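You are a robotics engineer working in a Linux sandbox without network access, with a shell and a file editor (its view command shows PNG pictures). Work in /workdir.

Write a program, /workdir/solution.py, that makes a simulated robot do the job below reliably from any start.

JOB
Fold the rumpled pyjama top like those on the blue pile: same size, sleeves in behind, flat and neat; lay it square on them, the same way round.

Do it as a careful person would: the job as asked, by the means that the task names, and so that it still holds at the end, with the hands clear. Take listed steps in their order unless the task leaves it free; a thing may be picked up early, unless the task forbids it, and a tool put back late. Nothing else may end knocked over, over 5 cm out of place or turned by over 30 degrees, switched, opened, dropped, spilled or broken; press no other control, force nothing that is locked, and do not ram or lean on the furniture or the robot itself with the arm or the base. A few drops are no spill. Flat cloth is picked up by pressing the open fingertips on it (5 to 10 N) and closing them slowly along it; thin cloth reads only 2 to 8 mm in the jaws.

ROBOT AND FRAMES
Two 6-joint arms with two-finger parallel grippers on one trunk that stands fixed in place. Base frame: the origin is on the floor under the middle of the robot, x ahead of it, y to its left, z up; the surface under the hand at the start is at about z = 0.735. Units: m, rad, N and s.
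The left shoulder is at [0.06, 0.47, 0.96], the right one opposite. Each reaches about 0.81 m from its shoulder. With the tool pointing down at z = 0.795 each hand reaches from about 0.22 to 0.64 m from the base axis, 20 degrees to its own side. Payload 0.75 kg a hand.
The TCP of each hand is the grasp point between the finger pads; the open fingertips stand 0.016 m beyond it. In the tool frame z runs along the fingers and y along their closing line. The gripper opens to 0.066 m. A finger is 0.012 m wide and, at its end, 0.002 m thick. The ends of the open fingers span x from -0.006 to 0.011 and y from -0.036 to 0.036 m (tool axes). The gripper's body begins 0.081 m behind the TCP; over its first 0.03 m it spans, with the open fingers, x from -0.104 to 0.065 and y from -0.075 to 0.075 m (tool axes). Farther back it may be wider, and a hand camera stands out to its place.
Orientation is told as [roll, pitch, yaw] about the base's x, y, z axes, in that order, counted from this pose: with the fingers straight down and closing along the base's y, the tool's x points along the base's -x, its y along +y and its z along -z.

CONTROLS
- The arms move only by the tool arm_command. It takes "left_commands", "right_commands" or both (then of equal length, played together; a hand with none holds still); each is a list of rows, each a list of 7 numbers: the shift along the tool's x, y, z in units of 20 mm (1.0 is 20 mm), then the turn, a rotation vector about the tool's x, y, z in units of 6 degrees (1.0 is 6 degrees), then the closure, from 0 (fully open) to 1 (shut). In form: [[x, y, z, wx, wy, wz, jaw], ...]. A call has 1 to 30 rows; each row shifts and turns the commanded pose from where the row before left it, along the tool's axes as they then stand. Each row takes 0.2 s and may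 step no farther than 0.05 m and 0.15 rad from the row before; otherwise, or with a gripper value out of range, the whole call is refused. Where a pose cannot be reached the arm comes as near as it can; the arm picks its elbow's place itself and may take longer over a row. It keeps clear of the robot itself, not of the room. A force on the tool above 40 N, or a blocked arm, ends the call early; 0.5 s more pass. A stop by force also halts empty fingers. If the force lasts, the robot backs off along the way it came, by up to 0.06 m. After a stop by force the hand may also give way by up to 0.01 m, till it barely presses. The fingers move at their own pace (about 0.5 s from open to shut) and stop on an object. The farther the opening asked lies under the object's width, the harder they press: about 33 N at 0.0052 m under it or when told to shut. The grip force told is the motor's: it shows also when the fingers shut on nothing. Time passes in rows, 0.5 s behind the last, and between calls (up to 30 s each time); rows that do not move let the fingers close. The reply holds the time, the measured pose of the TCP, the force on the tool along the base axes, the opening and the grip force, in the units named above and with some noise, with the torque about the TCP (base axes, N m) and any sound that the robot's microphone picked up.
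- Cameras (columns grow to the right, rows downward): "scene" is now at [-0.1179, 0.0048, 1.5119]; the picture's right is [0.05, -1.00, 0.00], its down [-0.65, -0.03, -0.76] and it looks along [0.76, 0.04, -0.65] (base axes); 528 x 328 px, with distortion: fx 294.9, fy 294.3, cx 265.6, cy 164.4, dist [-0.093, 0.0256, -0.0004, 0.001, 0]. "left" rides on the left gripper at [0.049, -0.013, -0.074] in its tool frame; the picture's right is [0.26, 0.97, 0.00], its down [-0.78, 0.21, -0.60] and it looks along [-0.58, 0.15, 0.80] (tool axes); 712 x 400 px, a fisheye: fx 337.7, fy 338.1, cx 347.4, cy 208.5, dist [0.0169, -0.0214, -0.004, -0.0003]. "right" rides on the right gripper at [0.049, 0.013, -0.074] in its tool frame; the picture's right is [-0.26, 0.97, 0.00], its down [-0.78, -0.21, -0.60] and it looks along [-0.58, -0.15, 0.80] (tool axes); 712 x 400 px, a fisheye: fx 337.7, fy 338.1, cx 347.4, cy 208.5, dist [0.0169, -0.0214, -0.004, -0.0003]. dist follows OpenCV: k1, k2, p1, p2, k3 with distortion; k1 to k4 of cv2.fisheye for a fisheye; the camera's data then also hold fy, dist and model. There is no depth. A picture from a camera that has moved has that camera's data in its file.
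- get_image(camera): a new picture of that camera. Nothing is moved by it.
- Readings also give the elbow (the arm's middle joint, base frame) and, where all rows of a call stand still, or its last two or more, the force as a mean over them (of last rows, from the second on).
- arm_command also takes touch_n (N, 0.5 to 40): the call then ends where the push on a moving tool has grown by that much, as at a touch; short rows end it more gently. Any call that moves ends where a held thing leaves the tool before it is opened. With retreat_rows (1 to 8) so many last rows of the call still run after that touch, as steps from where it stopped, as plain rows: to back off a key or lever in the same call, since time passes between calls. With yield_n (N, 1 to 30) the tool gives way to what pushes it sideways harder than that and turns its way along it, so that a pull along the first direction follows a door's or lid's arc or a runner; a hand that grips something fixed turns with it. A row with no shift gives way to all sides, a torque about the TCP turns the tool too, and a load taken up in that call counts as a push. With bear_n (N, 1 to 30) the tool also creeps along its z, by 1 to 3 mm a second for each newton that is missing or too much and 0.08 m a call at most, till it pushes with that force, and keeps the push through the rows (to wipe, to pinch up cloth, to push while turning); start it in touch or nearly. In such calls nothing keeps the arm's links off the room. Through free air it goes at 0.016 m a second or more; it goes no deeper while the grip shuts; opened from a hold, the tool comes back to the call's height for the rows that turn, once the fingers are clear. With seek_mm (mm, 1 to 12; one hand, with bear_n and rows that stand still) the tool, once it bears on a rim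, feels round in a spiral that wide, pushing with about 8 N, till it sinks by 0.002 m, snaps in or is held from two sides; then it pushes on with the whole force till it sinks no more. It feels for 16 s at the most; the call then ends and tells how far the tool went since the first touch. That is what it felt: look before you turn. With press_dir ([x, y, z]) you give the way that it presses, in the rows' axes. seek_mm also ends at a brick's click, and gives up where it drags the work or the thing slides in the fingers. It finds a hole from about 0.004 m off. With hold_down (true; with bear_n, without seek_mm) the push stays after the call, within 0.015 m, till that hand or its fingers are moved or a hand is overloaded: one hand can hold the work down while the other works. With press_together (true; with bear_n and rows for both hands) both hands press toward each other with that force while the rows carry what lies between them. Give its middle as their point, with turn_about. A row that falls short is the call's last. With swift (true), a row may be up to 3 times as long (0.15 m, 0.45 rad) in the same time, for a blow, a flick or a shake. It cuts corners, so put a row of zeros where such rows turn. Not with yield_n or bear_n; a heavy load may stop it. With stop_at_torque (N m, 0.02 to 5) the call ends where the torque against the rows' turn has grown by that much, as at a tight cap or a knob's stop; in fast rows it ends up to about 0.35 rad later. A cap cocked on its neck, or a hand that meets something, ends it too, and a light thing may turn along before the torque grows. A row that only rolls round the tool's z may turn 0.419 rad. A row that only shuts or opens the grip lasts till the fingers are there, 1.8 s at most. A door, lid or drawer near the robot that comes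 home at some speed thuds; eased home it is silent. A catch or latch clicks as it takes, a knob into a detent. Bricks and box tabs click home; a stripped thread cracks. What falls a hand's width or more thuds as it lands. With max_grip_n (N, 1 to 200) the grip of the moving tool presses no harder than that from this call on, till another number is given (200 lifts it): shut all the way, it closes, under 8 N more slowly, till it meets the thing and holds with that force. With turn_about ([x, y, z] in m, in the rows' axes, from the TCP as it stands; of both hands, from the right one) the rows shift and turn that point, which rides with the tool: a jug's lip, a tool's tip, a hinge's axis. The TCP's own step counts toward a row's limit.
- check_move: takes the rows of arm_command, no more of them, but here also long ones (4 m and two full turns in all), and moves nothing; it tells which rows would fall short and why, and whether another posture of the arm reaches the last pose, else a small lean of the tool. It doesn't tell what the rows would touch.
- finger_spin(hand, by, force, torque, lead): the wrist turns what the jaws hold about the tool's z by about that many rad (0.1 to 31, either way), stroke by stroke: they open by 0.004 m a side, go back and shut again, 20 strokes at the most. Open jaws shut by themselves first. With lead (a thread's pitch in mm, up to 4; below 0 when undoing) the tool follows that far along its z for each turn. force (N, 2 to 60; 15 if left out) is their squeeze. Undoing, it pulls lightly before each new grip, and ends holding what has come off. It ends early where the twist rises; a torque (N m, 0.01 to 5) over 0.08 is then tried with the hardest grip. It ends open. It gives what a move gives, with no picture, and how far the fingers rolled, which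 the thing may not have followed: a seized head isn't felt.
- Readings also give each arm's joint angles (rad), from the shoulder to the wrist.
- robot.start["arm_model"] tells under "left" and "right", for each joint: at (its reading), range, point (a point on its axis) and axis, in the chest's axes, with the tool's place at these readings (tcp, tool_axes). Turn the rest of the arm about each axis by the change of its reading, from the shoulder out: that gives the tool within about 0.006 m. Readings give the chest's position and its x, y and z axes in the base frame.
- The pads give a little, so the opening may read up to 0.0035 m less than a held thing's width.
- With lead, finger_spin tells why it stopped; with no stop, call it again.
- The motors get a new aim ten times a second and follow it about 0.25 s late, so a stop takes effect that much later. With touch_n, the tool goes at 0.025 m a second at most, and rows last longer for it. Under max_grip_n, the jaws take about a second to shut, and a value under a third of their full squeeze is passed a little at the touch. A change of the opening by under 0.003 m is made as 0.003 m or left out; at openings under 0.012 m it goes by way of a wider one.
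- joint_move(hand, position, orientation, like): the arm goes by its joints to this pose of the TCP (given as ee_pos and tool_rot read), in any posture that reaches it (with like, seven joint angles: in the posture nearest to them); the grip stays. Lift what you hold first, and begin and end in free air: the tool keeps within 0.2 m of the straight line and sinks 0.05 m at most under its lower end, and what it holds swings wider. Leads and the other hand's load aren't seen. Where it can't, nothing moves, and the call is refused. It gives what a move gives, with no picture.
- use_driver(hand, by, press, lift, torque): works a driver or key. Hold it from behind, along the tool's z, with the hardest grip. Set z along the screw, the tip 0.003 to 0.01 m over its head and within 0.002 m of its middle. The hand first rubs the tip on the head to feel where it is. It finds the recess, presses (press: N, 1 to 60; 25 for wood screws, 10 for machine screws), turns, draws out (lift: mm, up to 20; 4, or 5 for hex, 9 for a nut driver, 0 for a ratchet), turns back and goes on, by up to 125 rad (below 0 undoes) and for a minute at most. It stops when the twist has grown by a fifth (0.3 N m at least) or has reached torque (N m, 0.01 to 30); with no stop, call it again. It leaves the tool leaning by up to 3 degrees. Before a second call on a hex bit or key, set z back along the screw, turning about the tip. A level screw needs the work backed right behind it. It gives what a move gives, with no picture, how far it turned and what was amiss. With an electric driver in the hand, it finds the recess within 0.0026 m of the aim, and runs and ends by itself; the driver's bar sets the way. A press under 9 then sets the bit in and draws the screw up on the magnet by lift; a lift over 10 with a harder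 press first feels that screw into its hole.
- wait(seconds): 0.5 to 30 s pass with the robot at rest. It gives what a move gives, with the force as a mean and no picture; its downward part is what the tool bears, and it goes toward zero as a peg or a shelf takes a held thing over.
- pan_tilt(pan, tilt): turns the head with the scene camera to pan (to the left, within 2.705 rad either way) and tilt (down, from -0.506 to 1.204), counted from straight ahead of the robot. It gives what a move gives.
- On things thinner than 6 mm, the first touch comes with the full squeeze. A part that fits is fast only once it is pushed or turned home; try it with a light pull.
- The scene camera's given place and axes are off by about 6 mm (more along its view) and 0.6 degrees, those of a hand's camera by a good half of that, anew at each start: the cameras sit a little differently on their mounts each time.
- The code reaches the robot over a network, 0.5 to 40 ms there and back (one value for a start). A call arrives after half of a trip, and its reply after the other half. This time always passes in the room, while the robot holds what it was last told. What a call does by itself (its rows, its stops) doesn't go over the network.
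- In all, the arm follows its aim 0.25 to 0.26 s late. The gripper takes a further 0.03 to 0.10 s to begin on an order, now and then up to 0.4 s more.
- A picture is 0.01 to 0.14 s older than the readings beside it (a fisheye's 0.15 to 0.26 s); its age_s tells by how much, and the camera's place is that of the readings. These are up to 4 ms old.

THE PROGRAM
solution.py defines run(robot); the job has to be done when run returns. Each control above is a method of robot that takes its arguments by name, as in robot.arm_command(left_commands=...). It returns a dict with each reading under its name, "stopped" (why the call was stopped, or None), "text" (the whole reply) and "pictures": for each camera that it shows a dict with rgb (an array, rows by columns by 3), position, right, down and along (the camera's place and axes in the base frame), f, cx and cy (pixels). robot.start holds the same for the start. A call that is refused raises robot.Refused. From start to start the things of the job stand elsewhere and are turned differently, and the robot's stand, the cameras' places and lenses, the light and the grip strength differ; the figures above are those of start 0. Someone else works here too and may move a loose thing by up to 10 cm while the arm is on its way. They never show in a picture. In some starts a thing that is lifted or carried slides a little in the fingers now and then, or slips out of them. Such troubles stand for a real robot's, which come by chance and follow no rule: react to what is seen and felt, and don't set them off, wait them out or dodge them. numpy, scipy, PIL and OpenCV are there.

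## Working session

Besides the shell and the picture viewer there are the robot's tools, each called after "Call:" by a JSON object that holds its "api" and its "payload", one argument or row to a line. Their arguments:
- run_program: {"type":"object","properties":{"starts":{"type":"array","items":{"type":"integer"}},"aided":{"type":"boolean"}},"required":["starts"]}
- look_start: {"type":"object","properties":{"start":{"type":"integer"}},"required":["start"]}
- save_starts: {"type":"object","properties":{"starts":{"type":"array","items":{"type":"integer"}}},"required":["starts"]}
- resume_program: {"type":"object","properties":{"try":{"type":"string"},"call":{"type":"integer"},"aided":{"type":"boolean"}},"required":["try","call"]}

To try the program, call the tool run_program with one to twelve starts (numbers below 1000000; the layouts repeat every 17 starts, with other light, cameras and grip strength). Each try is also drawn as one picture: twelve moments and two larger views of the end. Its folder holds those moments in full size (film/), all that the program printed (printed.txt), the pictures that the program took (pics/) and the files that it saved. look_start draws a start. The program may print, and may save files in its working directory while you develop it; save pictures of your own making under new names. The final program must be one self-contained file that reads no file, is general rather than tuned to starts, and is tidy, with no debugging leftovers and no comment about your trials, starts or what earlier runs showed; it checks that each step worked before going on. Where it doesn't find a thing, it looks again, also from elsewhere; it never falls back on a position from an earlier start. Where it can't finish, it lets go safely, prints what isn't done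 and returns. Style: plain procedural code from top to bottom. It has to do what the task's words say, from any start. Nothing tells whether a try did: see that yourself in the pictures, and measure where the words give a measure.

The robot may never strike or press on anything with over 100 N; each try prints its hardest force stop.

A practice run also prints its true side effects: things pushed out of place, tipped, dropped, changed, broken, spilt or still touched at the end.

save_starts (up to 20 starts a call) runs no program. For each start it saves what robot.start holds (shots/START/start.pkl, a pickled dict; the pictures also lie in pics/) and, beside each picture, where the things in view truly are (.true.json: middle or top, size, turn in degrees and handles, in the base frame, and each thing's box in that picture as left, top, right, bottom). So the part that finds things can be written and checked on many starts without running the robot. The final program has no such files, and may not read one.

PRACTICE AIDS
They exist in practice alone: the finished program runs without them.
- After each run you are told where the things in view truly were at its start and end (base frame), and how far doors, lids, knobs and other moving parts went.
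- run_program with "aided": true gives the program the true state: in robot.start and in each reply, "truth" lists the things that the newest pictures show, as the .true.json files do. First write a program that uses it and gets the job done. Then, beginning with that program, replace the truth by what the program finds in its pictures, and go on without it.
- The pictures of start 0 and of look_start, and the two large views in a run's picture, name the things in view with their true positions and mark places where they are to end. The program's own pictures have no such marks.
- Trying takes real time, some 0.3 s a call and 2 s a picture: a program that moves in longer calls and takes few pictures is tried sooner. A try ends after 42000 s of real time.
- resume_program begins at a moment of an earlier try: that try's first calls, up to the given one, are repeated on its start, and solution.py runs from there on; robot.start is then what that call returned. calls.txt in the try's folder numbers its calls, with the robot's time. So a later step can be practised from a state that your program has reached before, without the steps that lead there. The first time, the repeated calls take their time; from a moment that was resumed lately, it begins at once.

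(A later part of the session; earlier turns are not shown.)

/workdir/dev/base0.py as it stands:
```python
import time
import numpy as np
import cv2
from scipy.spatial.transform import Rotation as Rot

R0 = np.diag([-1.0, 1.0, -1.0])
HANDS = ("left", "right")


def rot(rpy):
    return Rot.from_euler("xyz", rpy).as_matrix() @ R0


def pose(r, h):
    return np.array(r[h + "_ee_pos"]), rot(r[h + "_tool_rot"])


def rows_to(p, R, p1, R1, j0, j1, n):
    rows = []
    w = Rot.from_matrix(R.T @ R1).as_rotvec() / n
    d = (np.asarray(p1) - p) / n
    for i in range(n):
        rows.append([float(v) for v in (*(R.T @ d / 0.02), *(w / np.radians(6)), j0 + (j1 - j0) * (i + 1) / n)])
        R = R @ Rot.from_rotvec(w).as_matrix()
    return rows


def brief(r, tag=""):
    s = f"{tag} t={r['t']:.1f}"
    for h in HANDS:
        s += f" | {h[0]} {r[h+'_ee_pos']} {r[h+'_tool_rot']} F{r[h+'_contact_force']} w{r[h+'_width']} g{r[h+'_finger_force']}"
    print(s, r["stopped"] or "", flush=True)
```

View /workdir/pics/a.png

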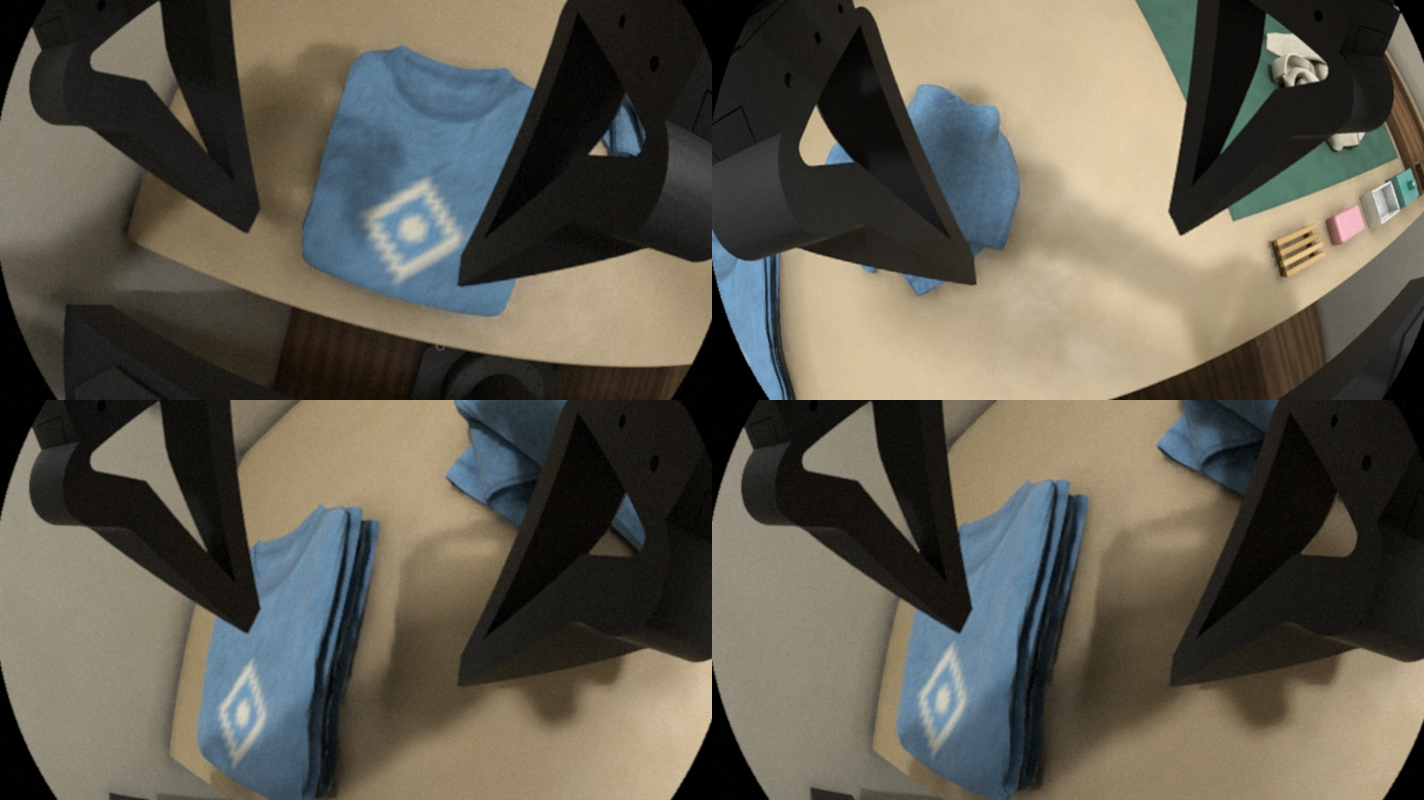

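View /workdir/pics/b.png

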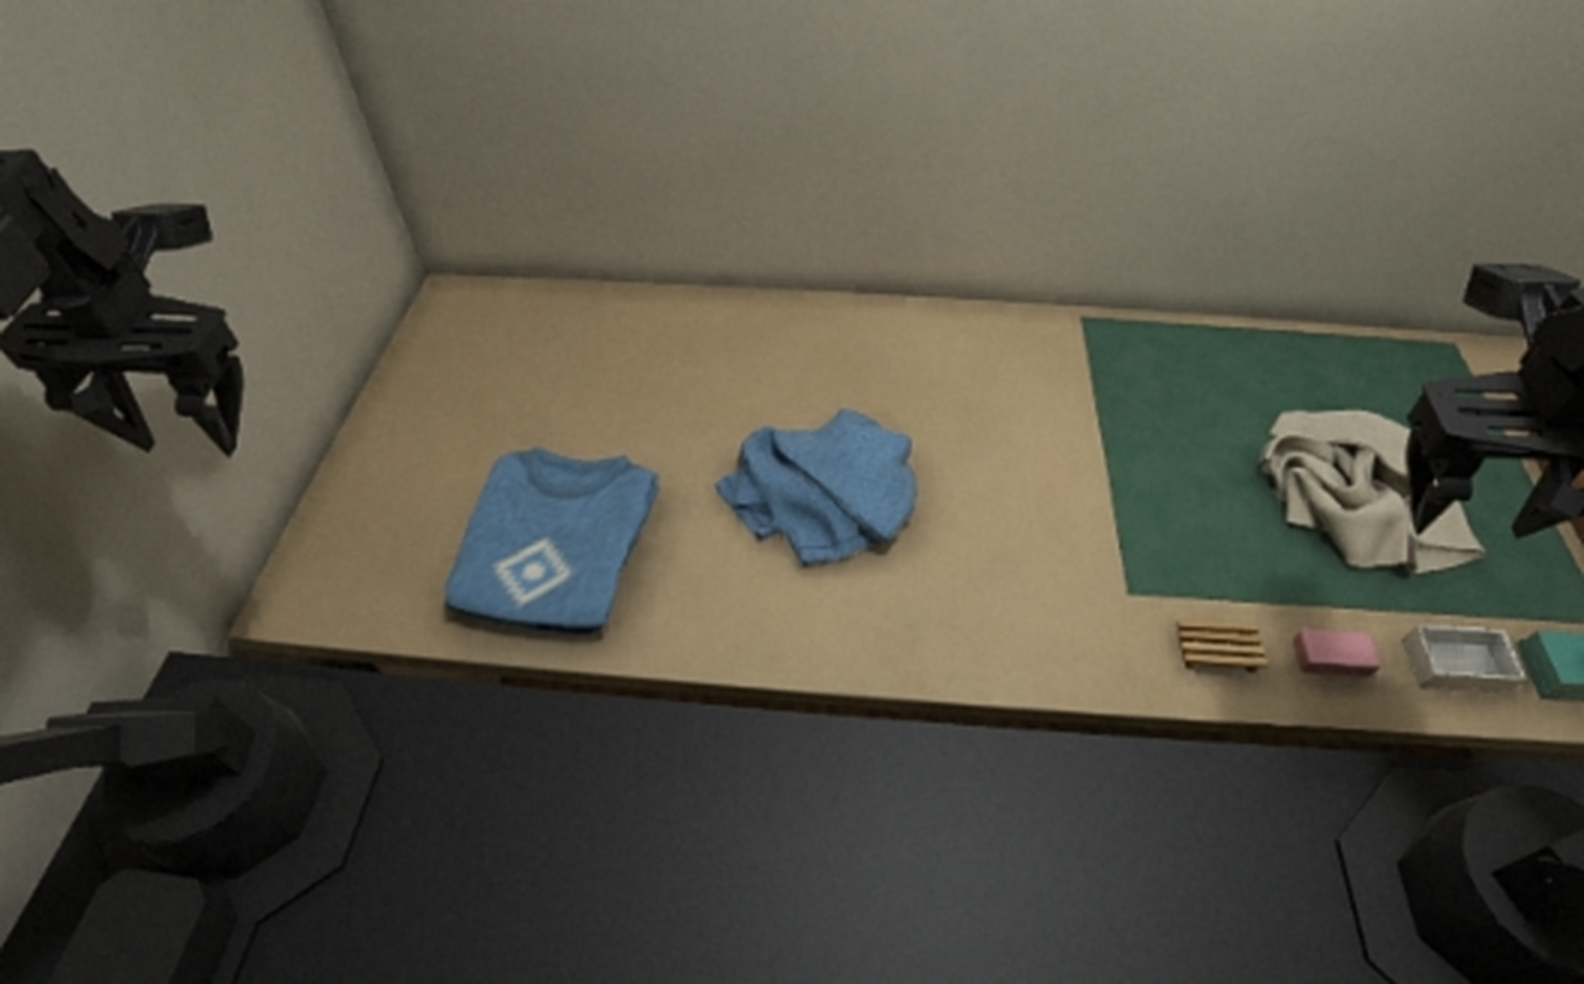

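```bash
cd /workdir; cat dev/base0.py > solution.py; cat >> solution.py <<'EOF'

def run(robot):
    r = robot.start
    T0 = time.time()
    def go(goals, n, hold=2, **opt):
        nonlocal r
        kw = {}
        for h, (p1, rpy, j) in goals.items():
            p, R = pose(r, h)
            kw[h + "_commands"] = rows_to(p, R, p1, rot(rpy), j, j, n) + [[0,0,0,0,0,0,j]]*hold
        t = time.time()
        r = robot.arm_command(**kw, **opt)
        brief(r, f"real {time.time()-t:.1f}")
        extra = [l for l in r['text'].split('\n') if not l.startswith(('left','right','chest','head','t:'))]
        if extra: print('   ', extra)
    def look(*cams):
        for c in cams or ("scene",):
            q = robot.get_image(camera=c)
        for t in q.get('truth', []):
            if 'rumpled py' in t['name']: print(t)
    go({"left": ([0.25, 0.5, 1.05], [0,0,0], 0), "right": ([0.25, -0.4, 1.05], [0,0,0], 0)}, 12)
    r = robot.pan_tilt(pan=0.1, tilt=0.8)
    go({"left": ([0.33, 0.3, 0.92], [0,0.5,0], 0), "right": ([0.42, 0.04, 0.95], [0,0.5,0], 0)}, 14)
    print(r['text'])
    go({"left": ([0.25, 0.5, 1.05], [0,0,0], 0), "right": ([0.48, -0.02, 0.9], [0,0,0], 0)}, 14)
    go({"right": ([0.48, -0.02, 0.77], [0,0,0], 0)}, 8)
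    look("scene", "right")
    go({"right": ([0.48, -0.02, 0.755], [0,0,0], 0)}, 3)
    for i in range(4):
        r = robot.arm_command(right_commands=[[0,0,0,0,0,0,(i*3+k+1)/12] for k in range(3)]); brief(r)
    look("scene", "right")
    go({"right": ([0.48, -0.02, 1.0], [0,0,0], 1)}, 10)
    look("scene", "right")
    go({"right": ([0.48, -0.02, 1.25], [0,-0.7,0], 1)}, 14)
    print(r['text'])
    look("scene", "right", "left")
    r = robot.pan_tilt(pan=0.0, tilt=0.6)
    look("scene")
    print('total', time.time()-T0)
EOF
```

```text
(no output)
```

Call:
{"api": "run_program", "payload": {
  "starts": [0],
  "aided": true
}}

```text
start 0: the program ran to its end; ended at 20 s after 23 calls; force stops 0; side effects: none; picture: runs/004_start0/film.png
truly, at the start (base frame, m): rumpled pyjama top middle [0.494, 0.036, 0.757], its own corners (two of the hem, then the upper outer ends) [[0.439, 0.031, 0.738], [0.5, 0.04, 0.737], [0.504, -0.034, 0.736], [0.492, 0.159, 0.737]], the middle of its top edge [0.549, 0.053, 0.737], 22% lying open; folded pyjama top middle [0.391, 0.321, 0.766], turned -93.0 degrees; folded pyjama top middle [0.401, 0.321, 0.745], turned -95.0 degrees; slatted drainer middle [0.32, -0.355, 0.744], turned 0.0 degrees
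truly, at the end (base frame, m): rumpled pyjama top middle [0.493, 0.035, 0.756], its own corners (two of the hem, then the upper outer ends) [[0.436, 0.031, 0.737], [0.5, 0.04, 0.737], [0.504, -0.034, 0.736], [0.492, 0.159, 0.736]], the middle of its top edge [0.549, 0.053, 0.737], 22% lying open; folded pyjama top middle [0.391, 0.321, 0.766], turned -93.0 degrees; folded pyjama top middle [0.401, 0.321, 0.745], turned -95.0 degrees; slatted drainer middle [0.32, -0.355, 0.744], turned 0.0 degrees
': 0.8, 'own_corners': [[0.436, 0.031, 0.737], [0.5, 0.04, 0.737], [0.504, -0.034, 0.736], [0.492, 0.159, 0.736]], 'lies_open': 0.22, 'neck': [0.549, 0.053, 0.737]}
real 6.0 t=17.6 | l [0.3037, 0.3635, 0.9582] [0.003, 0.347, 0.004] F[12.7, -6.2, -0.3] w0.0659 g0.1 | r [0.4623, -0.0282, 0.8298] [0.021, 0.049, 0.005] F[-9.7, -9.0, 3.3] w0.0 g25.2 
{'name': 'rumpled pyjama top', 'centre': [0.493, 0.035, 0.756], 'corners': [[0.38, 0.055, 0.751], [0.465, -0.057, 0.746], [0.605, 0.029, 0.746], [0.481, 0.164, 0.74]], 'top_z': 0.8, 'own_corners': [[0.436, 0.031, 0.737], [0.5, 0.04, 0.737], [0.504, -0.034, 0.736], [0.492, 0.159, 0.736]], 'lies_open': 0.22, 'neck': [0.549, 0.053, 0.737]}
real 1.3 t=19.0 | l [0.3037, 0.3635, 0.9582] [0.003, 0.347, 0.004] F[12.1, -5.2, 0.7] w0.0659 g0.0 | r [0.4652, -0.0293, 0.9072] [-0.026, -0.113, 0.007] F[1.1, 0.5, -5.6] w0.0 g25.9 
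t: 19.0
left_ee_pos: [0.3037, 0.3635, 0.9582]
left_tool_rot: [0.003, 0.347, 0.004]
left_contact_force: [12.1, -5.2, 0.7]
left_wrist_torque: [-0.08, 0.0, 0.06]
left_width: 0.0659
left_finger_force: 0.0
left_joint angles: [0.33, -0.023, 0.0, 1.988, 0.11, 1.508, 0.307]
left_elbow: [0.1099, 0.453, 1.2611]
right_ee_pos: [0.4652, -0.0293, 0.9072]
right_tool_rot: [-0.026, -0.113, 0.007]
right_contact_force: [1.1, 0.5, -5.6]
right_wrist_torque: [0.25, -0.1, 0.03]
right_width: 0.0
right_finger_force: 25.9
right_joint angles: [0.862, 1.096, 0.0, 0.267, -0.103, 1.723, 0.838]
right_elbow: [0.2518, -0.2469, 1.044]
right hand out of reach, approached as far as the arm can: row 4 (row 4: the arm is stretched; short by 0.011 m and 0.017 rad)
right joints allow a turn about the tool's z of: [2.094, -3.84]
chest position: [0.0, 0.0, 0.96]
chest axes: [[1.0, 0.0, 0.0], [0.0, 1.0, 0.0], [0.0, 0.0, 1.0]]
head pan, tilt: [0.101, 0.798]
{'name': 'rumpled pyjama top', 'centre': [0.493, 0.035, 0.756], 'corners': [[0.38, 0.055, 0.751], [0.465, -0.057, 0.746], [0.605, 0.029, 0.746], [0.481, 0.164, 0.74]], 'top_z': 0.8, 'own_corners': [[0.436, 0.031, 0.737], [0.5, 0.04, 0.737], [0.504, -0.034, 0.736], [0.492, 0.159, 0.736]], 'lies_open': 0.22, 'neck': [0.549, 0.053, 0.737]}
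{'name': 'rumpled pyjama top', 'centre': [0.493, 0.035, 0.756], 'corners': [[0.38, 0.055, 0.751], [0.465, -0.057, 0.746], [0.605, 0.029, 0.746], [0.481, 0.164, 0.74]], 'top_z': 0.8, 'own_corners': [[0.436, 0.031, 0.737], [0.5, 0.04, 0.737], [0.504, -0.034, 0.736], [0.492, 0.159, 0.736]], 'lies_open': 0.22, 'neck': [0.549, 0.053, 0.737]}
total 52.30794429779053
```

```bash
cd /workdir; grep -v "^{'name" runs/004_start0/printed.txt | cut -c1-330 | grep -v "^left_\|^right_\|^chest"
```

```text
real 1.9 t=3.4 | l [0.2523, 0.5003, 1.0487] [-0.016, 0.005, 0.004] F[10.6, 0.4, 5.9] w0.0659 g0.1 | r [0.2512, -0.3977, 1.049] [0.007, 0.007, 0.003] F[8.3, 4.5, 3.5] w0.0659 g0.0 
real 1.8 t=7.5 | l [0.3082, 0.3459, 0.9476] [0.003, 0.384, 0.001] F[-11.1, 5.1, -1.9] w0.0659 g0.1 | r [0.3843, -0.0596, 0.9738] [-0.002, 0.379, -0.005] F[-7.7, -7.5, 0.1] w0.0659 g0.0 
t: 7.5
right hand out of reach, approached as far as the arm can: row 11 (row 11: the arm is stretched; short by 0.004 m and 0.0 rad)
left joints allow a turn about the tool's z of: [3.316, -2.618]
right joints allow a turn about the tool's z of: [2.094, -4.014]
head pan, tilt: [0.101, 0.798]
real 0.8 t=8.5 | l [0.3037, 0.3631, 0.9581] [0.003, 0.347, 0.004] F[12.3, -4.8, 0.8] w0.0659 g0.2 | r [0.3886, -0.0587, 0.9689] [-0.004, 0.359, -0.009] F[-2.4, -3.4, 2.8] w0.0659 g0.0 
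real 1.1 t=10.2 | l [0.3037, 0.3635, 0.9582] [0.003, 0.347, 0.004] F[11.2, -5.3, 0.1] w0.0659 g0.0 | r [0.4539, -0.0324, 0.833] [0.009, 0.103, -0.002] F[-7.0, -7.1, 5.2] w0.0659 g0.2 
real 3.5 t=11.2 | l [0.3037, 0.3635, 0.9582] [0.003, 0.347, 0.004] F[12.3, -5.9, -0.6] w0.0659 g0.1 | r [0.462, -0.0291, 0.8066] [0.016, 0.057, 0.004] F[1.1, -0.1, 4.7] w0.0659 g0.0 
 t=12.7 | l [0.3037, 0.3635, 0.9582] [0.003, 0.347, 0.004] F[11.9, -5.8, 1.2] w0.0659 g0.0 | r [0.4606, -0.0298, 0.7999] [0.007, 0.063, 0.004] F[3.5, 3.2, 2.8] w0.049 g0.0 
 t=13.8 | l [0.3037, 0.3635, 0.9582] [0.003, 0.347, 0.004] F[12.1, -5.3, 0.4] w0.0659 g0.0 | r [0.4607, -0.0296, 0.8006] [0.008, 0.061, 0.003] F[2.7, 3.4, 3.2] w0.033 g0.0 
 t=15.2 | l [0.3037, 0.3635, 0.9582] [0.003, 0.347, 0.004] F[12.3, -4.2, 0.2] w0.0659 g0.1 | r [0.4591, -0.0313, 0.7927] [0.0, 0.068, 0.002] F[7.8, 8.1, 0.4] w0.016 g0.1 
 t=16.5 | l [0.3037, 0.3635, 0.9582] [0.003, 0.347, 0.004] F[12.6, -5.4, 0.1] w0.0659 g0.1 | r [0.4576, -0.0329, 0.7863] [-0.007, 0.075, 0.0] F[-7.6, -8.1, 0.3] w0.0 g25.7 
real 6.0 t=17.6 | l [0.3037, 0.3635, 0.9582] [0.003, 0.347, 0.004] F[12.7, -6.2, -0.3] w0.0659 g0.1 | r [0.4623, -0.0282, 0.8298] [0.021, 0.049, 0.005] F[-9.7, -9.0, 3.3] w0.0 g25.2 
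real 1.3 t=19.0 | l [0.3037, 0.3635, 0.9582] [0.003, 0.347, 0.004] F[12.1, -5.2, 0.7] w0.0659 g0.0 | r [0.4652, -0.0293, 0.9072] [-0.026, -0.113, 0.007] F[1.1, 0.5, -5.6] w0.0 g25.9 
t: 19.0
right hand out of reach, approached as far as the arm can: row 4 (row 4: the arm is stretched; short by 0.011 m and 0.017 rad)
right joints allow a turn about the tool's z of: [2.094, -3.84]
head pan, tilt: [0.101, 0.798]
total 52.30794429779053
```

View /workdir/runs/004_start0/film.png

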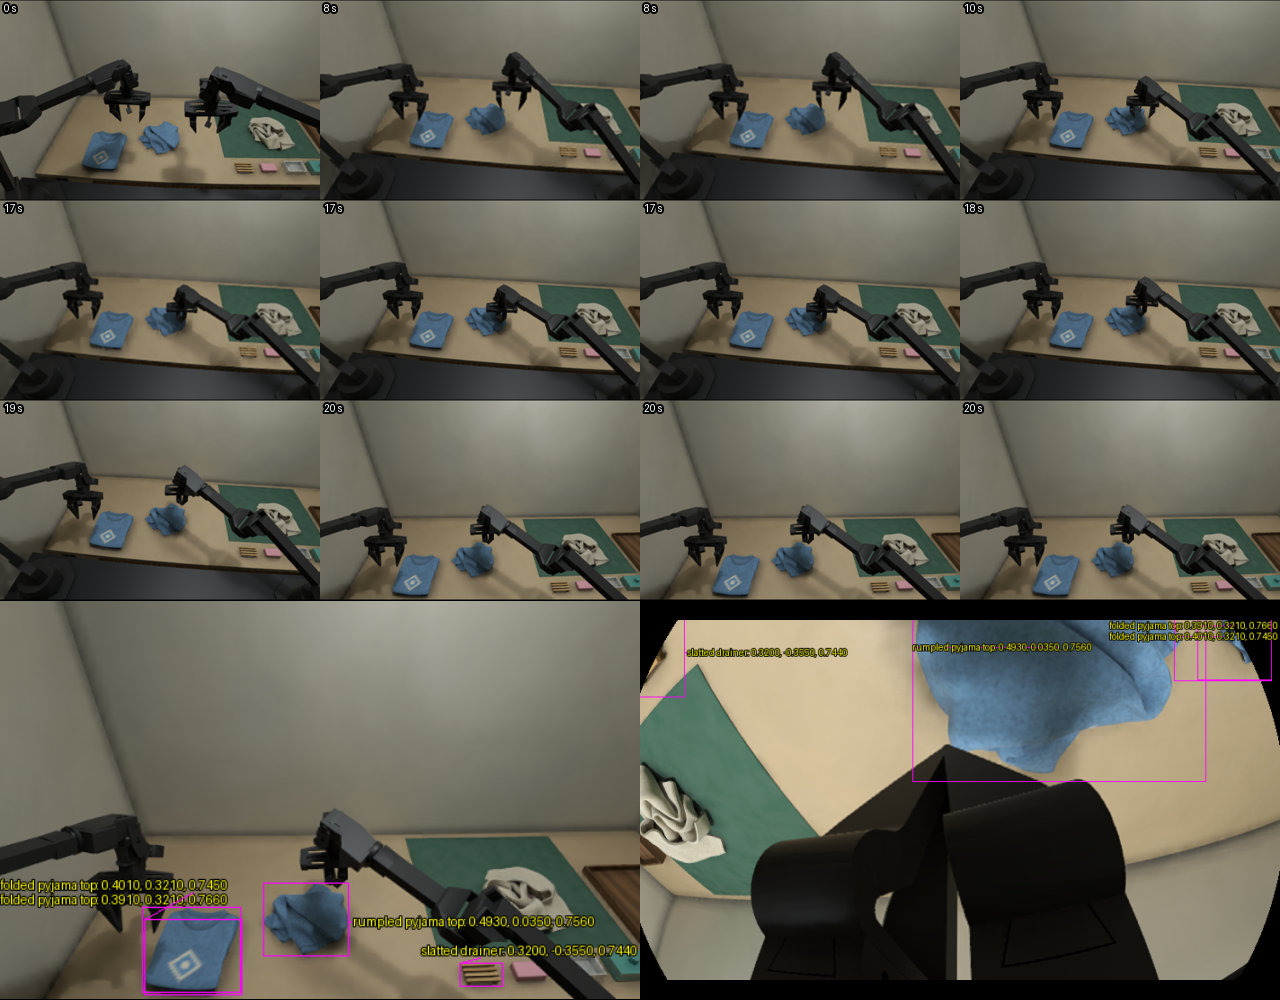

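```bash
cd /workdir; cat > dev/base1.py <<'EOF'
import time
import numpy as np
import cv2
from scipy.spatial.transform import Rotation as Rot

R0 = np.diag([-1.0, 1.0, -1.0])
HANDS = ("left", "right")
SH = {"left": np.array([0.06, 0.47, 0.96]), "right": np.array([0.06, -0.47, 0.96])}
S = {}
np.set_printoptions(precision=3, suppress=True, linewidth=200)


def rot(rpy):
    return Rot.from_euler("xyz", rpy).as_matrix() @ R0


def pose(h):
    r = S['r']
    return np.array(r[h + "_ee_pos"]), rot(r[h + "_tool_rot"])


def aim(az, tilt, roll=0.0):
    return Rot.from_euler("ZY", [az, -tilt]).as_matrix() @ R0 @ Rot.from_euler("z", roll).as_matrix()


def azim(h, p):
    return np.arctan2(p[1] - SH[h][1], p[0] - SH[h][0])


def stretch(h, p, R):
    return np.linalg.norm(np.asarray(p) - 0.2 * R[:, 2] - SH[h])


def natural(h, p, tilt0=0.0, roll=0.0, lim=0.575):
    for t in np.arange(tilt0, 2.2, 0.02):
        R = aim(azim(h, p), t, roll)
        if stretch(h, p, R) < lim:
            break
    return R


def brief(tag=""):
    r = S['r']
    s = f"{tag} t={r['t']:.1f}"
    for h in HANDS:
        s += f" | {h[0]} {r[h+'_ee_pos']} {r[h+'_tool_rot']} F{r[h+'_contact_force']} w{r[h+'_width']} g{r[h+'_finger_force']}"
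    print(s, r["stopped"] or "", flush=True)
    extra = [l for l in r['text'].split('\n') if not l.startswith(('left_','right_','chest','head','t:', 'left joints', 'right joints'))]
    if extra: print('   ', extra)


def cmd(tag="", **kw):
    t = time.time()
    S['r'] = S['robot'].arm_command(**kw)
    for h in HANDS:
        if h + "_commands" in kw:
            S['jaw'][h] = kw[h + "_commands"][-1][6]
    brief(f"{tag} [{time.time()-t:.0f}s]")
    return S['r']


def play(paths, tag="", **opt):
    """paths: hand -> list of (p, R, jaw)"""
    kw = {}
    for h, path in paths.items():
        p, R = pose(h)
        rows = []
        for p1, R1, j in path:
            w = Rot.from_matrix(R.T @ R1).as_rotvec()
            rows.append([float(v) for v in (*(R.T @ (p1 - p) / 0.02), *(w / np.radians(6)), j)])
            p, R = np.asarray(p1), R1
        kw[h + "_commands"] = rows
    return cmd(tag, **kw, **opt)


def line(p, R, p1, R1, j0, j1, n):
    w = Rot.from_matrix(R.T @ R1).as_rotvec()
    return [(p + (np.asarray(p1) - p) * s, R @ Rot.from_rotvec(w * s).as_matrix(), j0 + (j1 - j0) * s) for s in np.arange(1, n + 1) / n]


def go(step=0.04, hold=0, tag="", n=1, opt={}, **goals):
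    G = {}
    for h, g in goals.items():
        p, R = pose(h)
        p1 = np.array(g[0], float)
        R1 = g[1] if len(g) > 1 and g[1] is not None else natural(h, p1)
        j = g[2] if len(g) > 2 else S['jaw'][h]
        G[h] = (p, R, p1, R1, j)
        n = max(n, int(np.ceil(np.linalg.norm(p1 - p) / step)), int(np.ceil(Rot.from_matrix(R.T @ R1).magnitude() / 0.14)))
    paths = {h: line(p, R, p1, R1, S['jaw'][h], j, n) + [(p1, R1, j)] * hold for h, (p, R, p1, R1, j) in G.items()}
    for h in paths:
        m = max(stretch(h, p, R) for p, R, j in paths[h])
        if m > 0.6: print("  !! stretch", h, round(m, 3))
    for k in range(0, n + hold, 30):
        play({h: v[k:k + 30] for h, v in paths.items()}, tag, **opt)


def look(*cams):
    for c in cams or ("scene",):
        q = S['robot'].get_image(camera=c)
    for t in q.get('truth', []):
        if 'rumpled py' in t['name']: print('   T', {k: v for k, v in t.items() if k not in ('name', 'corners')})
    return q


def head(pan, tilt):
    S['r'] = S['robot'].pan_tilt(pan=pan, tilt=tilt)


def init(robot):
    S['robot'] = robot
    S['r'] = robot.start
    S['jaw'] = {h: 0.0 if robot.start[h + '_width'] > 0.06 else 1.0 if robot.start[h + '_width'] < 0.02 else 1 - robot.start[h + '_width'] / 0.066 for h in HANDS}
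EOF
cat dev/base1.py > solution.py; cat >> solution.py <<'EOF'

def run(robot):
    init(robot)
    T0 = time.time()
    go(left=([0.25, 0.45, 1.05],), right=([0.35, -0.15, 0.95],))
    for i in range(3):
        cmd('zero', right_commands=[[0]*7]*2)
    for i in range(3):
        cmd('1mm', right_commands=[[0,0,0.1,0,0,0,0]])
    head(0.05, 0.8)
    # touch the bare table
    p = np.array([0.34, -0.13, 0.78]); R = aim(azim('right', p), 0)
    go(right=(p, R), hold=1)
    for z in (0.76, 0.755, 0.75, 0.745, 0.74, 0.735):
        go(right=([0.34, -0.13, z], R), hold=2, tag=f'z{z}')
    look('right', 'scene')
    go(right=(p, R), hold=1)
    go(right=([0.34, -0.13, 0.76], R), hold=1)
    cmd('bear', right_commands=[[0]*7]*8, bear_n=7)
    cmd('bear', right_commands=[[0,0,0,0,0,0,(i+1)/8] for i in range(8)], bear_n=7)
    look('right', 'scene')
    go(right=([0.36, -0.13, 0.88], None, 0))
    p = np.array([0.48, -0.01, 0.87]); R = aim(azim('right', p), 0.5)
    go(right=(p, R, 0))
    go(right=([0.48, -0.01, 0.76], R, 0), step=0.025, hold=1)
    look('right', 'scene')
    go(right=([0.48, -0.01, 0.76], R, 1), n=5, hold=1)
    look('right', 'scene')
    go(right=([0.45, -0.01, 0.95], aim(azim('right', p), 0.7)))
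    look('right', 'scene')
    go(right=([0.45, -0.01, 1.25], aim(azim('right', p), 1.3)), hold=3)
    head(0.0, 0.65)
    look('right', 'scene')
    print('total', time.time()-T0)
EOF
cat > dev/mont.py <<'EOF'
import sys, glob, os
from PIL import Image, ImageDraw
# usage: mont.py run cams first last [crop x0,y0,x1,y1] [scale] [cols]
run = sorted(glob.glob(f'/workdir/runs/{int(sys.argv[1]):03d}_*'))[0]
cams = sys.argv[2].split(',') if len(sys.argv) > 2 else ['scene']
a = int(sys.argv[3]) if len(sys.argv) > 3 else 1
b = int(sys.argv[4]) if len(sys.argv) > 4 else 9999
crop = tuple(map(int, sys.argv[5].split(','))) if len(sys.argv) > 5 and sys.argv[5] != '-' else None
sc = float(sys.argv[6]) if len(sys.argv) > 6 else 1
fs = [f for f in sorted(glob.glob(run + '/pics/*.png')) if a <= int(os.path.basename(f).split('_')[0]) <= b and any(c in os.path.basename(f) for c in cams)]
ims = []
for f in fs:
    im = Image.open(f).convert('RGB')
    if 'scene' not in f: im = im.rotate(180)
    elif crop: im = im.crop(crop)
    s = sc if 'scene' in f or 'scene' not in cams else 0.75
    im = im.resize((int(im.width * s), int(im.height * s)), Image.LANCZOS)
    ImageDraw.Draw(im).text((2, 2), os.path.basename(f)[:-4], fill='yellow')
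    ims.append(im)
w, h = max(i.width for i in ims), max(i.height for i in ims)
cols = int(sys.argv[7]) if len(sys.argv) > 7 else max(1, min(len(ims), 1650 // w))
W = Image.new('RGB', (w * cols, h * ((len(ims) + cols - 1) // cols)))
for i, im in enumerate(ims): W.paste(im, (w * (i % cols), h * (i // cols)))
W.save('/workdir/pics/a.png'); print(W.size, len(ims))
EOF
```

```text
(no output)
```

Call:
{"api": "run_program", "payload": {
  "starts": [0],
  "aided": true
}}

```text
start 0: the program ran to its end; ended at 37 s after 38 calls; force stops 2, the hardest at 48 N; side effects: pj top is still touched; picture: runs/005_start0/film.png
truly, at the start (base frame, m): rumpled pyjama top middle [0.494, 0.036, 0.757], its own corners (two of the hem, then the upper outer ends) [[0.439, 0.031, 0.738], [0.5, 0.04, 0.737], [0.504, -0.034, 0.736], [0.492, 0.159, 0.737]], the middle of its top edge [0.549, 0.053, 0.737], 22% lying open; folded pyjama top middle [0.391, 0.321, 0.766], turned -93.0 degrees; folded pyjama top middle [0.401, 0.321, 0.745], turned -95.0 degrees; slatted drainer middle [0.32, -0.355, 0.744], turned 0.0 degrees
truly, at the end (base frame, m): rumpled pyjama top middle [0.472, 0.031, 1.173], its own corners (two of the hem, then the upper outer ends) [[0.453, 0.017, 1.18], [0.48, 0.015, 1.182], [0.435, 0.014, 1.17], [0.499, 0.095, 0.983]], the middle of its top edge [0.504, 0.028, 1.087], 13% lying open; folded pyjama top middle [0.391, 0.321, 0.766], turned -93.0 degrees; folded pyjama top middle [0.401, 0.321, 0.745], turned -95.0 degrees
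 
    ['stops so far: 2, the hardest at 48 N']
   T {'centre': [0.494, 0.036, 0.757], 'top_z': 0.8, 'own_corners': [[0.439, 0.031, 0.738], [0.5, 0.04, 0.737], [0.504, -0.034, 0.736], [0.492, 0.159, 0.737]], 'lies_open': 0.22, 'neck': [0.549, 0.053, 0.737]}
 [1s] t=24.7 | l [0.2507, 0.4494, 1.0487] [-0.009, 0.0, -0.105] F[0.1, -0.2, 0.4] w0.0659 g0.0 | r [0.36, -0.1341, 0.8588] [-0.005, 0.04, 0.848] F[-0.4, 0.5, -7.1] w0.0659 g0.0 
    ['stops so far: 2, the hardest at 48 N']
 [1s] t=26.2 | l [0.2507, 0.4494, 1.0487] [-0.009, 0.0, -0.105] F[-0.3, 0.3, 0.1] w0.0659 g0.2 | r [0.4799, -0.0107, 0.8931] [0.002, -0.518, 0.831] F[-10.7, -11.1, 0.8] w0.0659 g0.1 
    ['stops so far: 2, the hardest at 48 N']
 [10s] t=28.2 | l [0.2507, 0.4494, 1.0487] [-0.009, 0.0, -0.105] F[-0.8, 1.5, 0.1] w0.0659 g0.0 | r [0.4851, -0.0034, 0.7689] [0.003, -0.533, 0.829] F[-10.1, -11.1, 10.6] w0.0659 g0.1 
    ['stops so far: 2, the hardest at 48 N']
   T {'centre': [0.494, 0.038, 0.75], 'top_z': 0.789, 'own_corners': [[0.437, 0.036, 0.736], [0.501, 0.044, 0.737], [0.505, -0.032, 0.736], [0.491, 0.162, 0.736]], 'lies_open': 0.22, 'neck': [0.551, 0.056, 0.738]}
 [39s] t=30.8 | l [0.2507, 0.4494, 1.0487] [-0.009, 0.0, -0.105] F[-0.9, 0.2, 1.1] w0.0659 g0.0 | r [0.4833, -0.0049, 0.7664] [-0.002, -0.522, 0.834] F[5.8, 9.2, 10.3] w0.0115 g32.8 
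    ['stops so far: 2, the hardest at 48 N']
   T {'centre': [0.494, 0.036, 0.751], 'top_z': 0.79, 'own_corners': [[0.448, 0.026, 0.736], [0.507, 0.043, 0.736], [0.499, -0.031, 0.736], [0.486, 0.16, 0.736]], 'lies_open': 0.21, 'neck': [0.557, 0.057, 0.738]}
 [23s] t=32.4 | l [0.2507, 0.4494, 1.0487] [-0.009, 0.0, -0.105] F[-0.4, 0.0, 1.5] w0.0659 g0.0 | r [0.4528, -0.014, 0.9139] [-0.004, -0.63, 0.826] F[10.5, 12.1, -3.9] w0.0112 g33.2 
    ['stops so far: 2, the hardest at 48 N']
   T {'centre': [0.467, 0.018, 0.834], 'top_z': 0.932, 'own_corners': [[0.437, -0.009, 0.84], [0.469, -0.003, 0.834], [0.422, -0.02, 0.833], [0.495, 0.144, 0.736]], 'lies_open': 0.17, 'neck': [0.513, 0.015, 0.741]}
 [36s] t=35.4 | l [0.2507, 0.4494, 1.0487] [-0.009, 0.0, -0.105] F[-1.3, 0.4, -0.1] w0.0659 g0.1 | r [0.4469, -0.0126, 1.2465] [-0.002, -1.288, 0.834] F[0.5, 1.2, -6.8] w0.0109 g32.9 
    ['stops so far: 2, the hardest at 48 N']
   T {'centre': [0.472, 0.031, 1.173], 'top_z': 1.276, 'own_corners': [[0.453, 0.017, 1.18], [0.48, 0.015, 1.182], [0.435, 0.014, 1.17], [0.499, 0.096, 0.983]], 'lies_open': 0.13, 'neck': [0.504, 0.028, 1.087]}
total 148.3727798461914
```

```bash
cd /workdir; sed 's/| l [^|]*|/|/' runs/005_start0/printed.txt | cut -c1-300; python3 dev/mont.py 5 scene,right
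```

```text
 [1s] t=2.2 | r [0.3495, -0.1476, 0.9568] [0.005, -0.012, 0.831] F[0.0, -0.4, 4.1] w0.0659 g0.0 
zero [1s] t=3.1 | r [0.3496, -0.1476, 0.9563] [0.007, -0.012, 0.832] F[-0.4, -0.1, 4.3] w0.0659 g0.1 
zero [1s] t=4.0 | r [0.3496, -0.1476, 0.9563] [0.007, -0.012, 0.832] F[-1.5, -0.1, 4.6] w0.0659 g0.0 
zero [1s] t=5.0 | r [0.3496, -0.1476, 0.9563] [0.007, -0.012, 0.832] F[-0.6, 0.2, 5.5] w0.0659 g0.0 
1mm [0s] t=5.7 | r [0.35, -0.1477, 0.9546] [0.007, -0.014, 0.832] F[0.5, 1.6, 4.8] w0.0659 g0.0 
1mm [1s] t=6.5 | r [0.3502, -0.1477, 0.9524] [0.007, -0.016, 0.832] F[0.3, 2.7, 4.7] w0.0659 g0.1 
1mm [0s] t=7.2 | r [0.3496, -0.1482, 0.95] [0.007, -0.014, 0.832] F[0.3, 1.5, 4.4] w0.0659 g0.0 
 [1s] t=10.0 | r [0.3423, -0.1303, 0.7799] [-0.002, -0.004, 0.883] F[2.6, 0.8, 4.6] w0.0659 g0.1 
z0.76 [1s] t=11.2 | r [0.3407, -0.131, 0.7608] [0.0, 0.002, 0.883] F[2.6, 1.7, 4.0] w0.0659 g0.0 
z0.755 [1s] t=12.3 | r [0.3396, -0.1302, 0.7552] [0.0, 0.002, 0.883] F[1.8, 0.5, 6.2] w0.0659 g0.0 
z0.75 [1s] t=13.4 | r [0.3397, -0.1301, 0.7551] [0.0, 0.002, 0.885] F[-1.2, -3.6, 13.4] w0.0659 g0.1 
z0.745 [1s] t=14.6 | r [0.3399, -0.1296, 0.7549] [0.0, -0.005, 0.902] F[-5.6, -9.9, 37.6] w0.0656 g0.0 
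z0.74 [1s] t=15.4 | r [0.34, -0.1297, 0.7552] [0.0, -0.005, 0.909] F[1.9, 2.0, 4.1] w0.0659 g0.0 stopped in row 2 (right hand): the force on the tool passed its limit at 48 N (the readings are from after the stop); the commanded pose is now the measured one
    ['stops so far: 1, the hardest at 48 N', 'stopped in row 2 (right hand): the force on the tool passed its limit at 48 N (the readings are from after the stop); the commanded pose is now the measured one']
z0.735 [1s] t=16.8 | r [0.3402, -0.1294, 0.7551] [0.002, -0.007, 0.918] F[1.6, 1.8, 4.4] w0.0659 g0.1 stopped in row 3 (right hand): the force on the tool passed its limit at 40 N (the readings are from after the stop); the commanded pose is now the measured one
    ['stops so far: 2, the hardest at 48 N', 'stopped in row 3 (right hand): the force on the tool passed its limit at 40 N (the readings are from after the stop); the commanded pose is now the measured one']
   T {'centre': [0.494, 0.036, 0.757], 'top_z': 0.8, 'own_corners': [[0.439, 0.031, 0.738], [0.5, 0.04, 0.737], [0.504, -0.034, 0.736], [0.492, 0.159, 0.737]], 'lies_open': 0.22, 'neck': [0.549, 0.053, 0.737]}
 [1s] t=17.8 | r [0.3369, -0.1335, 0.7687] [0.002, 0.021, 0.874] F[3.8, 2.3, -7.9] w0.0659 g0.1 
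    ['stops so far: 2, the hardest at 48 N']
 [1s] t=18.8 | r [0.3416, -0.1279, 0.7697] [0.0, -0.012, 0.88] F[-2.5, -2.8, 0.1] w0.0659 g0.0 
    ['stops so far: 2, the hardest at 48 N']
bear [1s] t=20.9 | r [0.3436, -0.1252, 0.7552] [0.0, -0.026, 0.889] F[-9.3, -11.4, 13.9] w0.0659 g0.0 
    ['stops so far: 2, the hardest at 48 N']
bear [2s] t=23.3 | r [0.3412, -0.1211, 0.7539] [0.002, -0.033, 0.888] F[-7.5, -5.0, 5.4] w0.0 g24.3 
    ['stops so far: 2, the hardest at 48 N']
   T {'centre': [0.494, 0.036, 0.757], 'top_z': 0.8, 'own_corners': [[0.439, 0.031, 0.738], [0.5, 0.04, 0.737], [0.504, -0.034, 0.736], [0.492, 0.159, 0.737]], 'lies_open': 0.22, 'neck': [0.549, 0.053, 0.737]}
 [1s] t=24.7 | r [0.36, -0.1341, 0.8588] [-0.005, 0.04, 0.848] F[-0.4, 0.5, -7.1] w0.0659 g0.0 
    ['stops so far: 2, the hardest at 48 N']
 [1s] t=26.2 | r [0.4799, -0.0107, 0.8931] [0.002, -0.518, 0.831] F[-10.7, -11.1, 0.8] w0.0659 g0.1 
    ['stops so far: 2, the hardest at 48 N']
 [10s] t=28.2 | r [0.4851, -0.0034, 0.7689] [0.003, -0.533, 0.829] F[-10.1, -11.1, 10.6] w0.0659 g0.1 
    ['stops so far: 2, the hardest at 48 N']
   T {'centre': [0.494, 0.038, 0.75], 'top_z': 0.789, 'own_corners': [[0.437, 0.036, 0.736], [0.501, 0.044, 0.737], [0.505, -0.032, 0.736], [0.491, 0.162, 0.736]], 'lies_open': 0.22, 'neck': [0.551, 0.056, 0.738]}
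 [39s] t=30.8 | r [0.4833, -0.0049, 0.7664] [-0.002, -0.522, 0.834] F[5.8, 9.2, 10.3] w0.0115 g32.8 
    ['stops so far: 2, the hardest at 48 N']
   T {'centre': [0.494, 0.036, 0.751], 'top_z': 0.79, 'own_corners': [[0.448, 0.026, 0.736], [0.507, 0.043, 0.736], [0.499, -0.031, 0.736], [0.486, 0.16, 0.736]], 'lies_open': 0.21, 'neck': [0.557, 0.057, 0.738]}
 [23s] t=32.4 | r [0.4528, -0.014, 0.9139] [-0.004, -0.63, 0.826] F[10.5, 12.1, -3.9] w0.0112 g33.2 
    ['stops so far: 2, the hardest at 48 N']
   T {'centre': [0.467, 0.018, 0.834], 'top_z': 0.932, 'own_corners': [[0.437, -0.009, 0.84], [0.469, -0.003, 0.834], [0.422, -0.02, 0.833], [0.495, 0.144, 0.736]], 'lies_open': 0.17, 'neck': [0.513, 0.015, 0.741]}
 [36s] t=35.4 | r [0.4469, -0.0126, 1.2465] [-0.002, -1.288, 0.834] F[0.5, 1.2, -6.8] w0.0109 g32.9 
    ['stops so far: 2, the hardest at 48 N']
   T {'centre': [0.472, 0.031, 1.173], 'top_z': 1.276, 'own_corners': [[0.453, 0.017, 1.18], [0.48, 0.015, 1.182], [0.435, 0.014, 1.17], [0.499, 0.096, 0.983]], 'lies_open': 0.13, 'neck': [0.504, 0.028, 1.087]}
total 148.3727798461914
(1602, 1312) 12
```

View /workdir/pics/a.png

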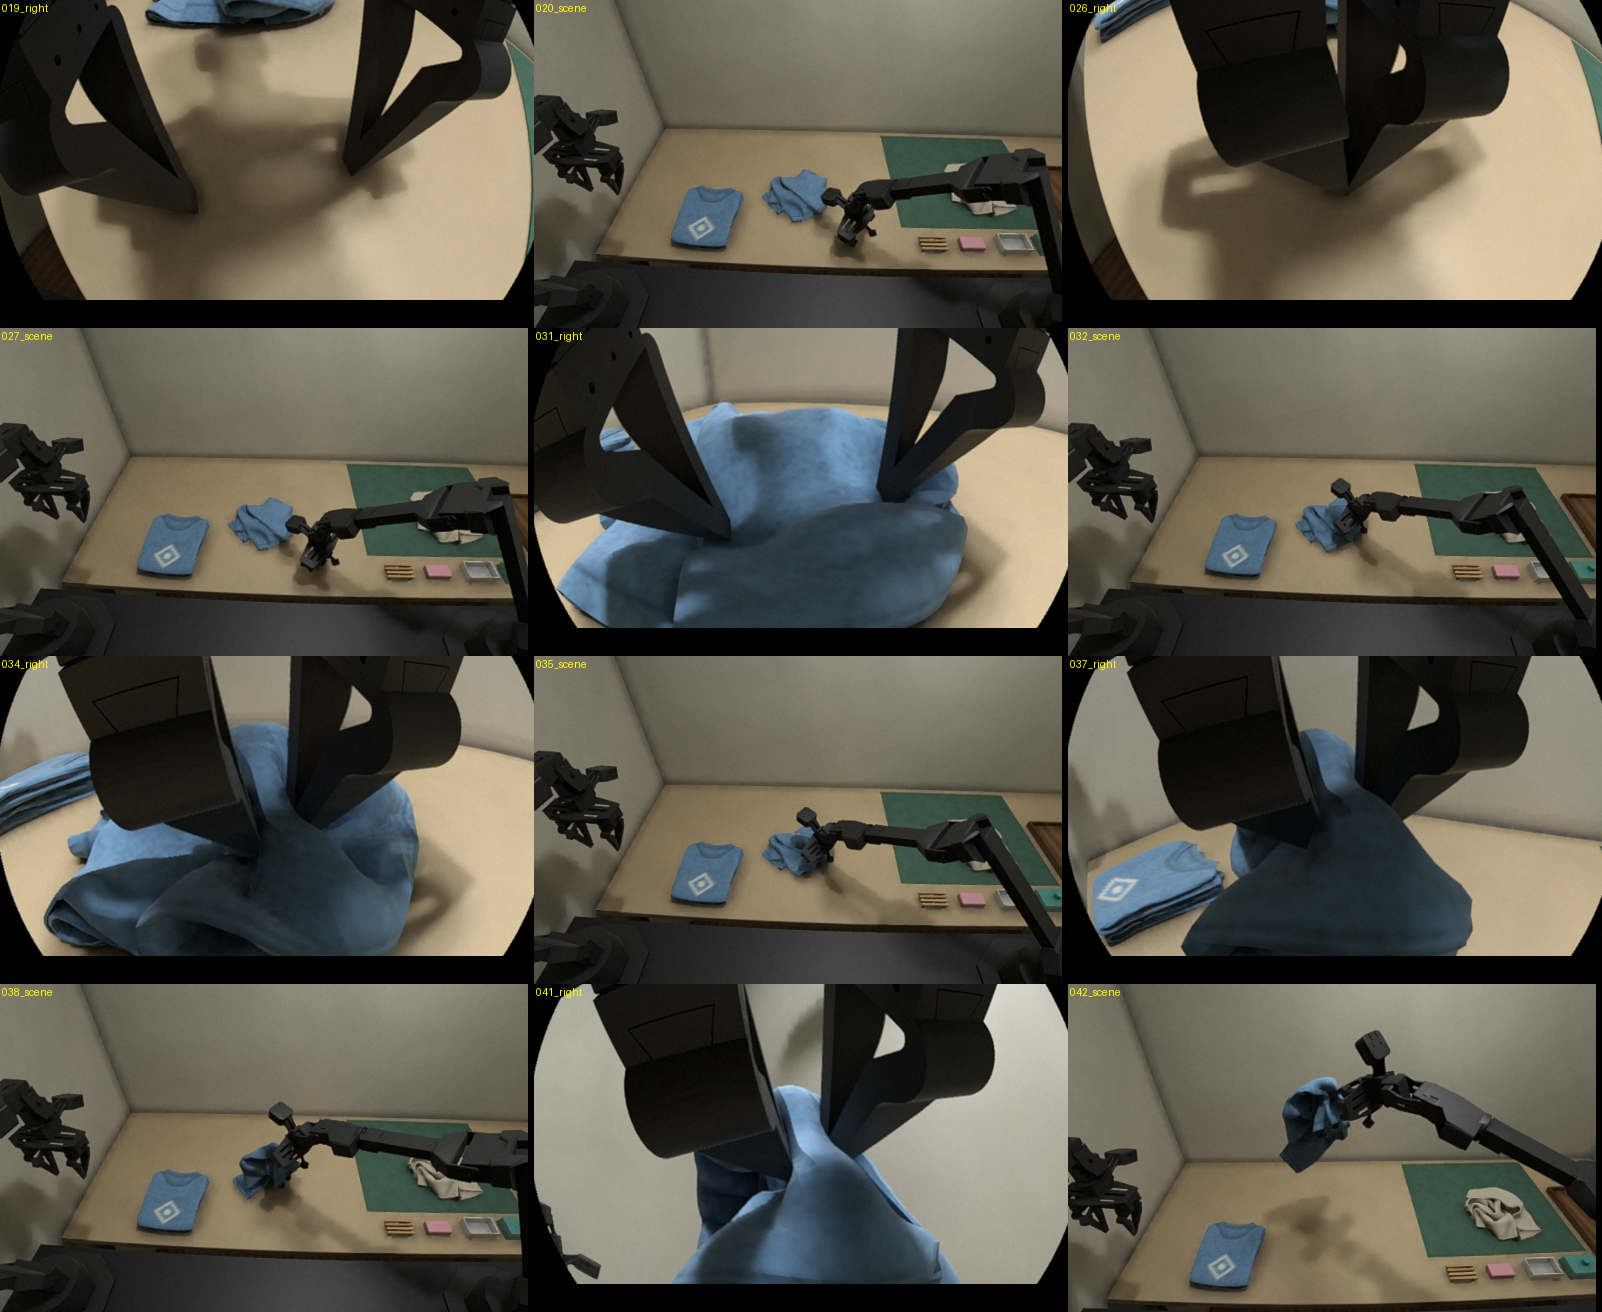

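```bash
cd /workdir; python3 - <<'EOF'
s=open('dev/base1.py').read()
s=s.replace('''def pose(h):
    r = S['r']
    return np.array(r[h + "_ee_pos"]), rot(r[h + "_tool_rot"])
''','''def meas(h):
    r = S['r']
    return np.array(r[h + "_ee_pos"]), rot(r[h + "_tool_rot"])


def pose(h):
    return S['cmd'][h]


def sync(*hs):
    for h in hs or HANDS:
        S['cmd'][h] = meas(h)
''')
s=s.replace('''        kw[h + "_commands"] = rows
    return cmd(tag, **kw, **opt)''','''        kw[h + "_commands"] = rows
        S['cmd'][h] = (p, R)
    r = cmd(tag, **kw, **opt)
    if r['stopped'] or 'out of reach' in r['text'] or 'bear_n' in opt:
        sync(*paths)
    return r''')
s=s.replace('''    S['r'] = robot.start
''','''    S['r'] = robot.start
    S['cmd'] = {}
    sync()
''')
s=s.replace('''    for h in HANDS:
        s += f" | {h[0]} {r[h+'_ee_pos']} {r[h+'_tool_rot']} F{r[h+'_contact_force']} w{r[h+'_width']} g{r[h+'_finger_force']}"''','''    for h in hs:
        s += f" | {h[0]} {np.round(r[h+'_ee_pos'], 3)} e{np.round((meas(h)[0]-pose(h)[0])*1000)} F{np.round(r[h+'_contact_force'])} w{r[h+'_width']*1000:.1f}"''')
s=s.replace('def brief(tag=""):','def brief(tag="", hs=HANDS):')
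s=s.replace('''brief(f"{tag} [{time.time()-t:.0f}s]")''','''brief(f"{tag} [{time.time()-t:.0f}s]", [h for h in HANDS if h + "_commands" in kw])''')
s=s.replace("'left joints', 'right joints'","'left joints', 'right joints', 'stop'")
s=s.replace('''        if 'rumpled py' in t['name']: print('   T', {k: v for k, v in t.items() if k not in ('name', 'corners')})
''','''        if 'rumpled py' in t['name']:
            print('   T', t['own_corners'], t['neck'], t['lies_open'], t['top_z'])
            S['T'] = t
''')
open('dev/base1.py','w').write(s)
EOF
cat dev/base1.py > solution.py; cat >> solution.py <<'EOF'

def other(h):
    return 'left' if h == 'right' else 'right'

def regrasp(h):
    look('scene')
    c = np.array(S['T']['own_corners']); c = c[c[:,2].argmin()] + [0,0,0.02]
    R = aim(azim(h, c), 1.0)
    go(**{h: (c - R[:,2]*0.1, R, 0)}, step=0.049)
    look(h)
    go(**{h: (c + R[:,2]*0.012, R, 0)}, step=0.03)
    look(h)
    go(**{h: (c + R[:,2]*0.012, R, 1)})
    look(h, 'scene')

def run(robot):
    init(robot)
    T0 = time.time()
    regrasp('left')
    go(right=([0.42, -0.1, 1.15], None, 1), step=0.049)
    go(right=([0.42, -0.1, 1.15], pose('right')[1], 0))
    p = [0.42, 0.02, 1.42]
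    go(right=([0.3, -0.3, 1.1], None, 0), left=(p, aim(azim('left', p), 1.4)), step=0.049, hold=2)
    look('right', 'scene')
    print('total', time.time()-T0)
EOF
```

```text
(no output)
```

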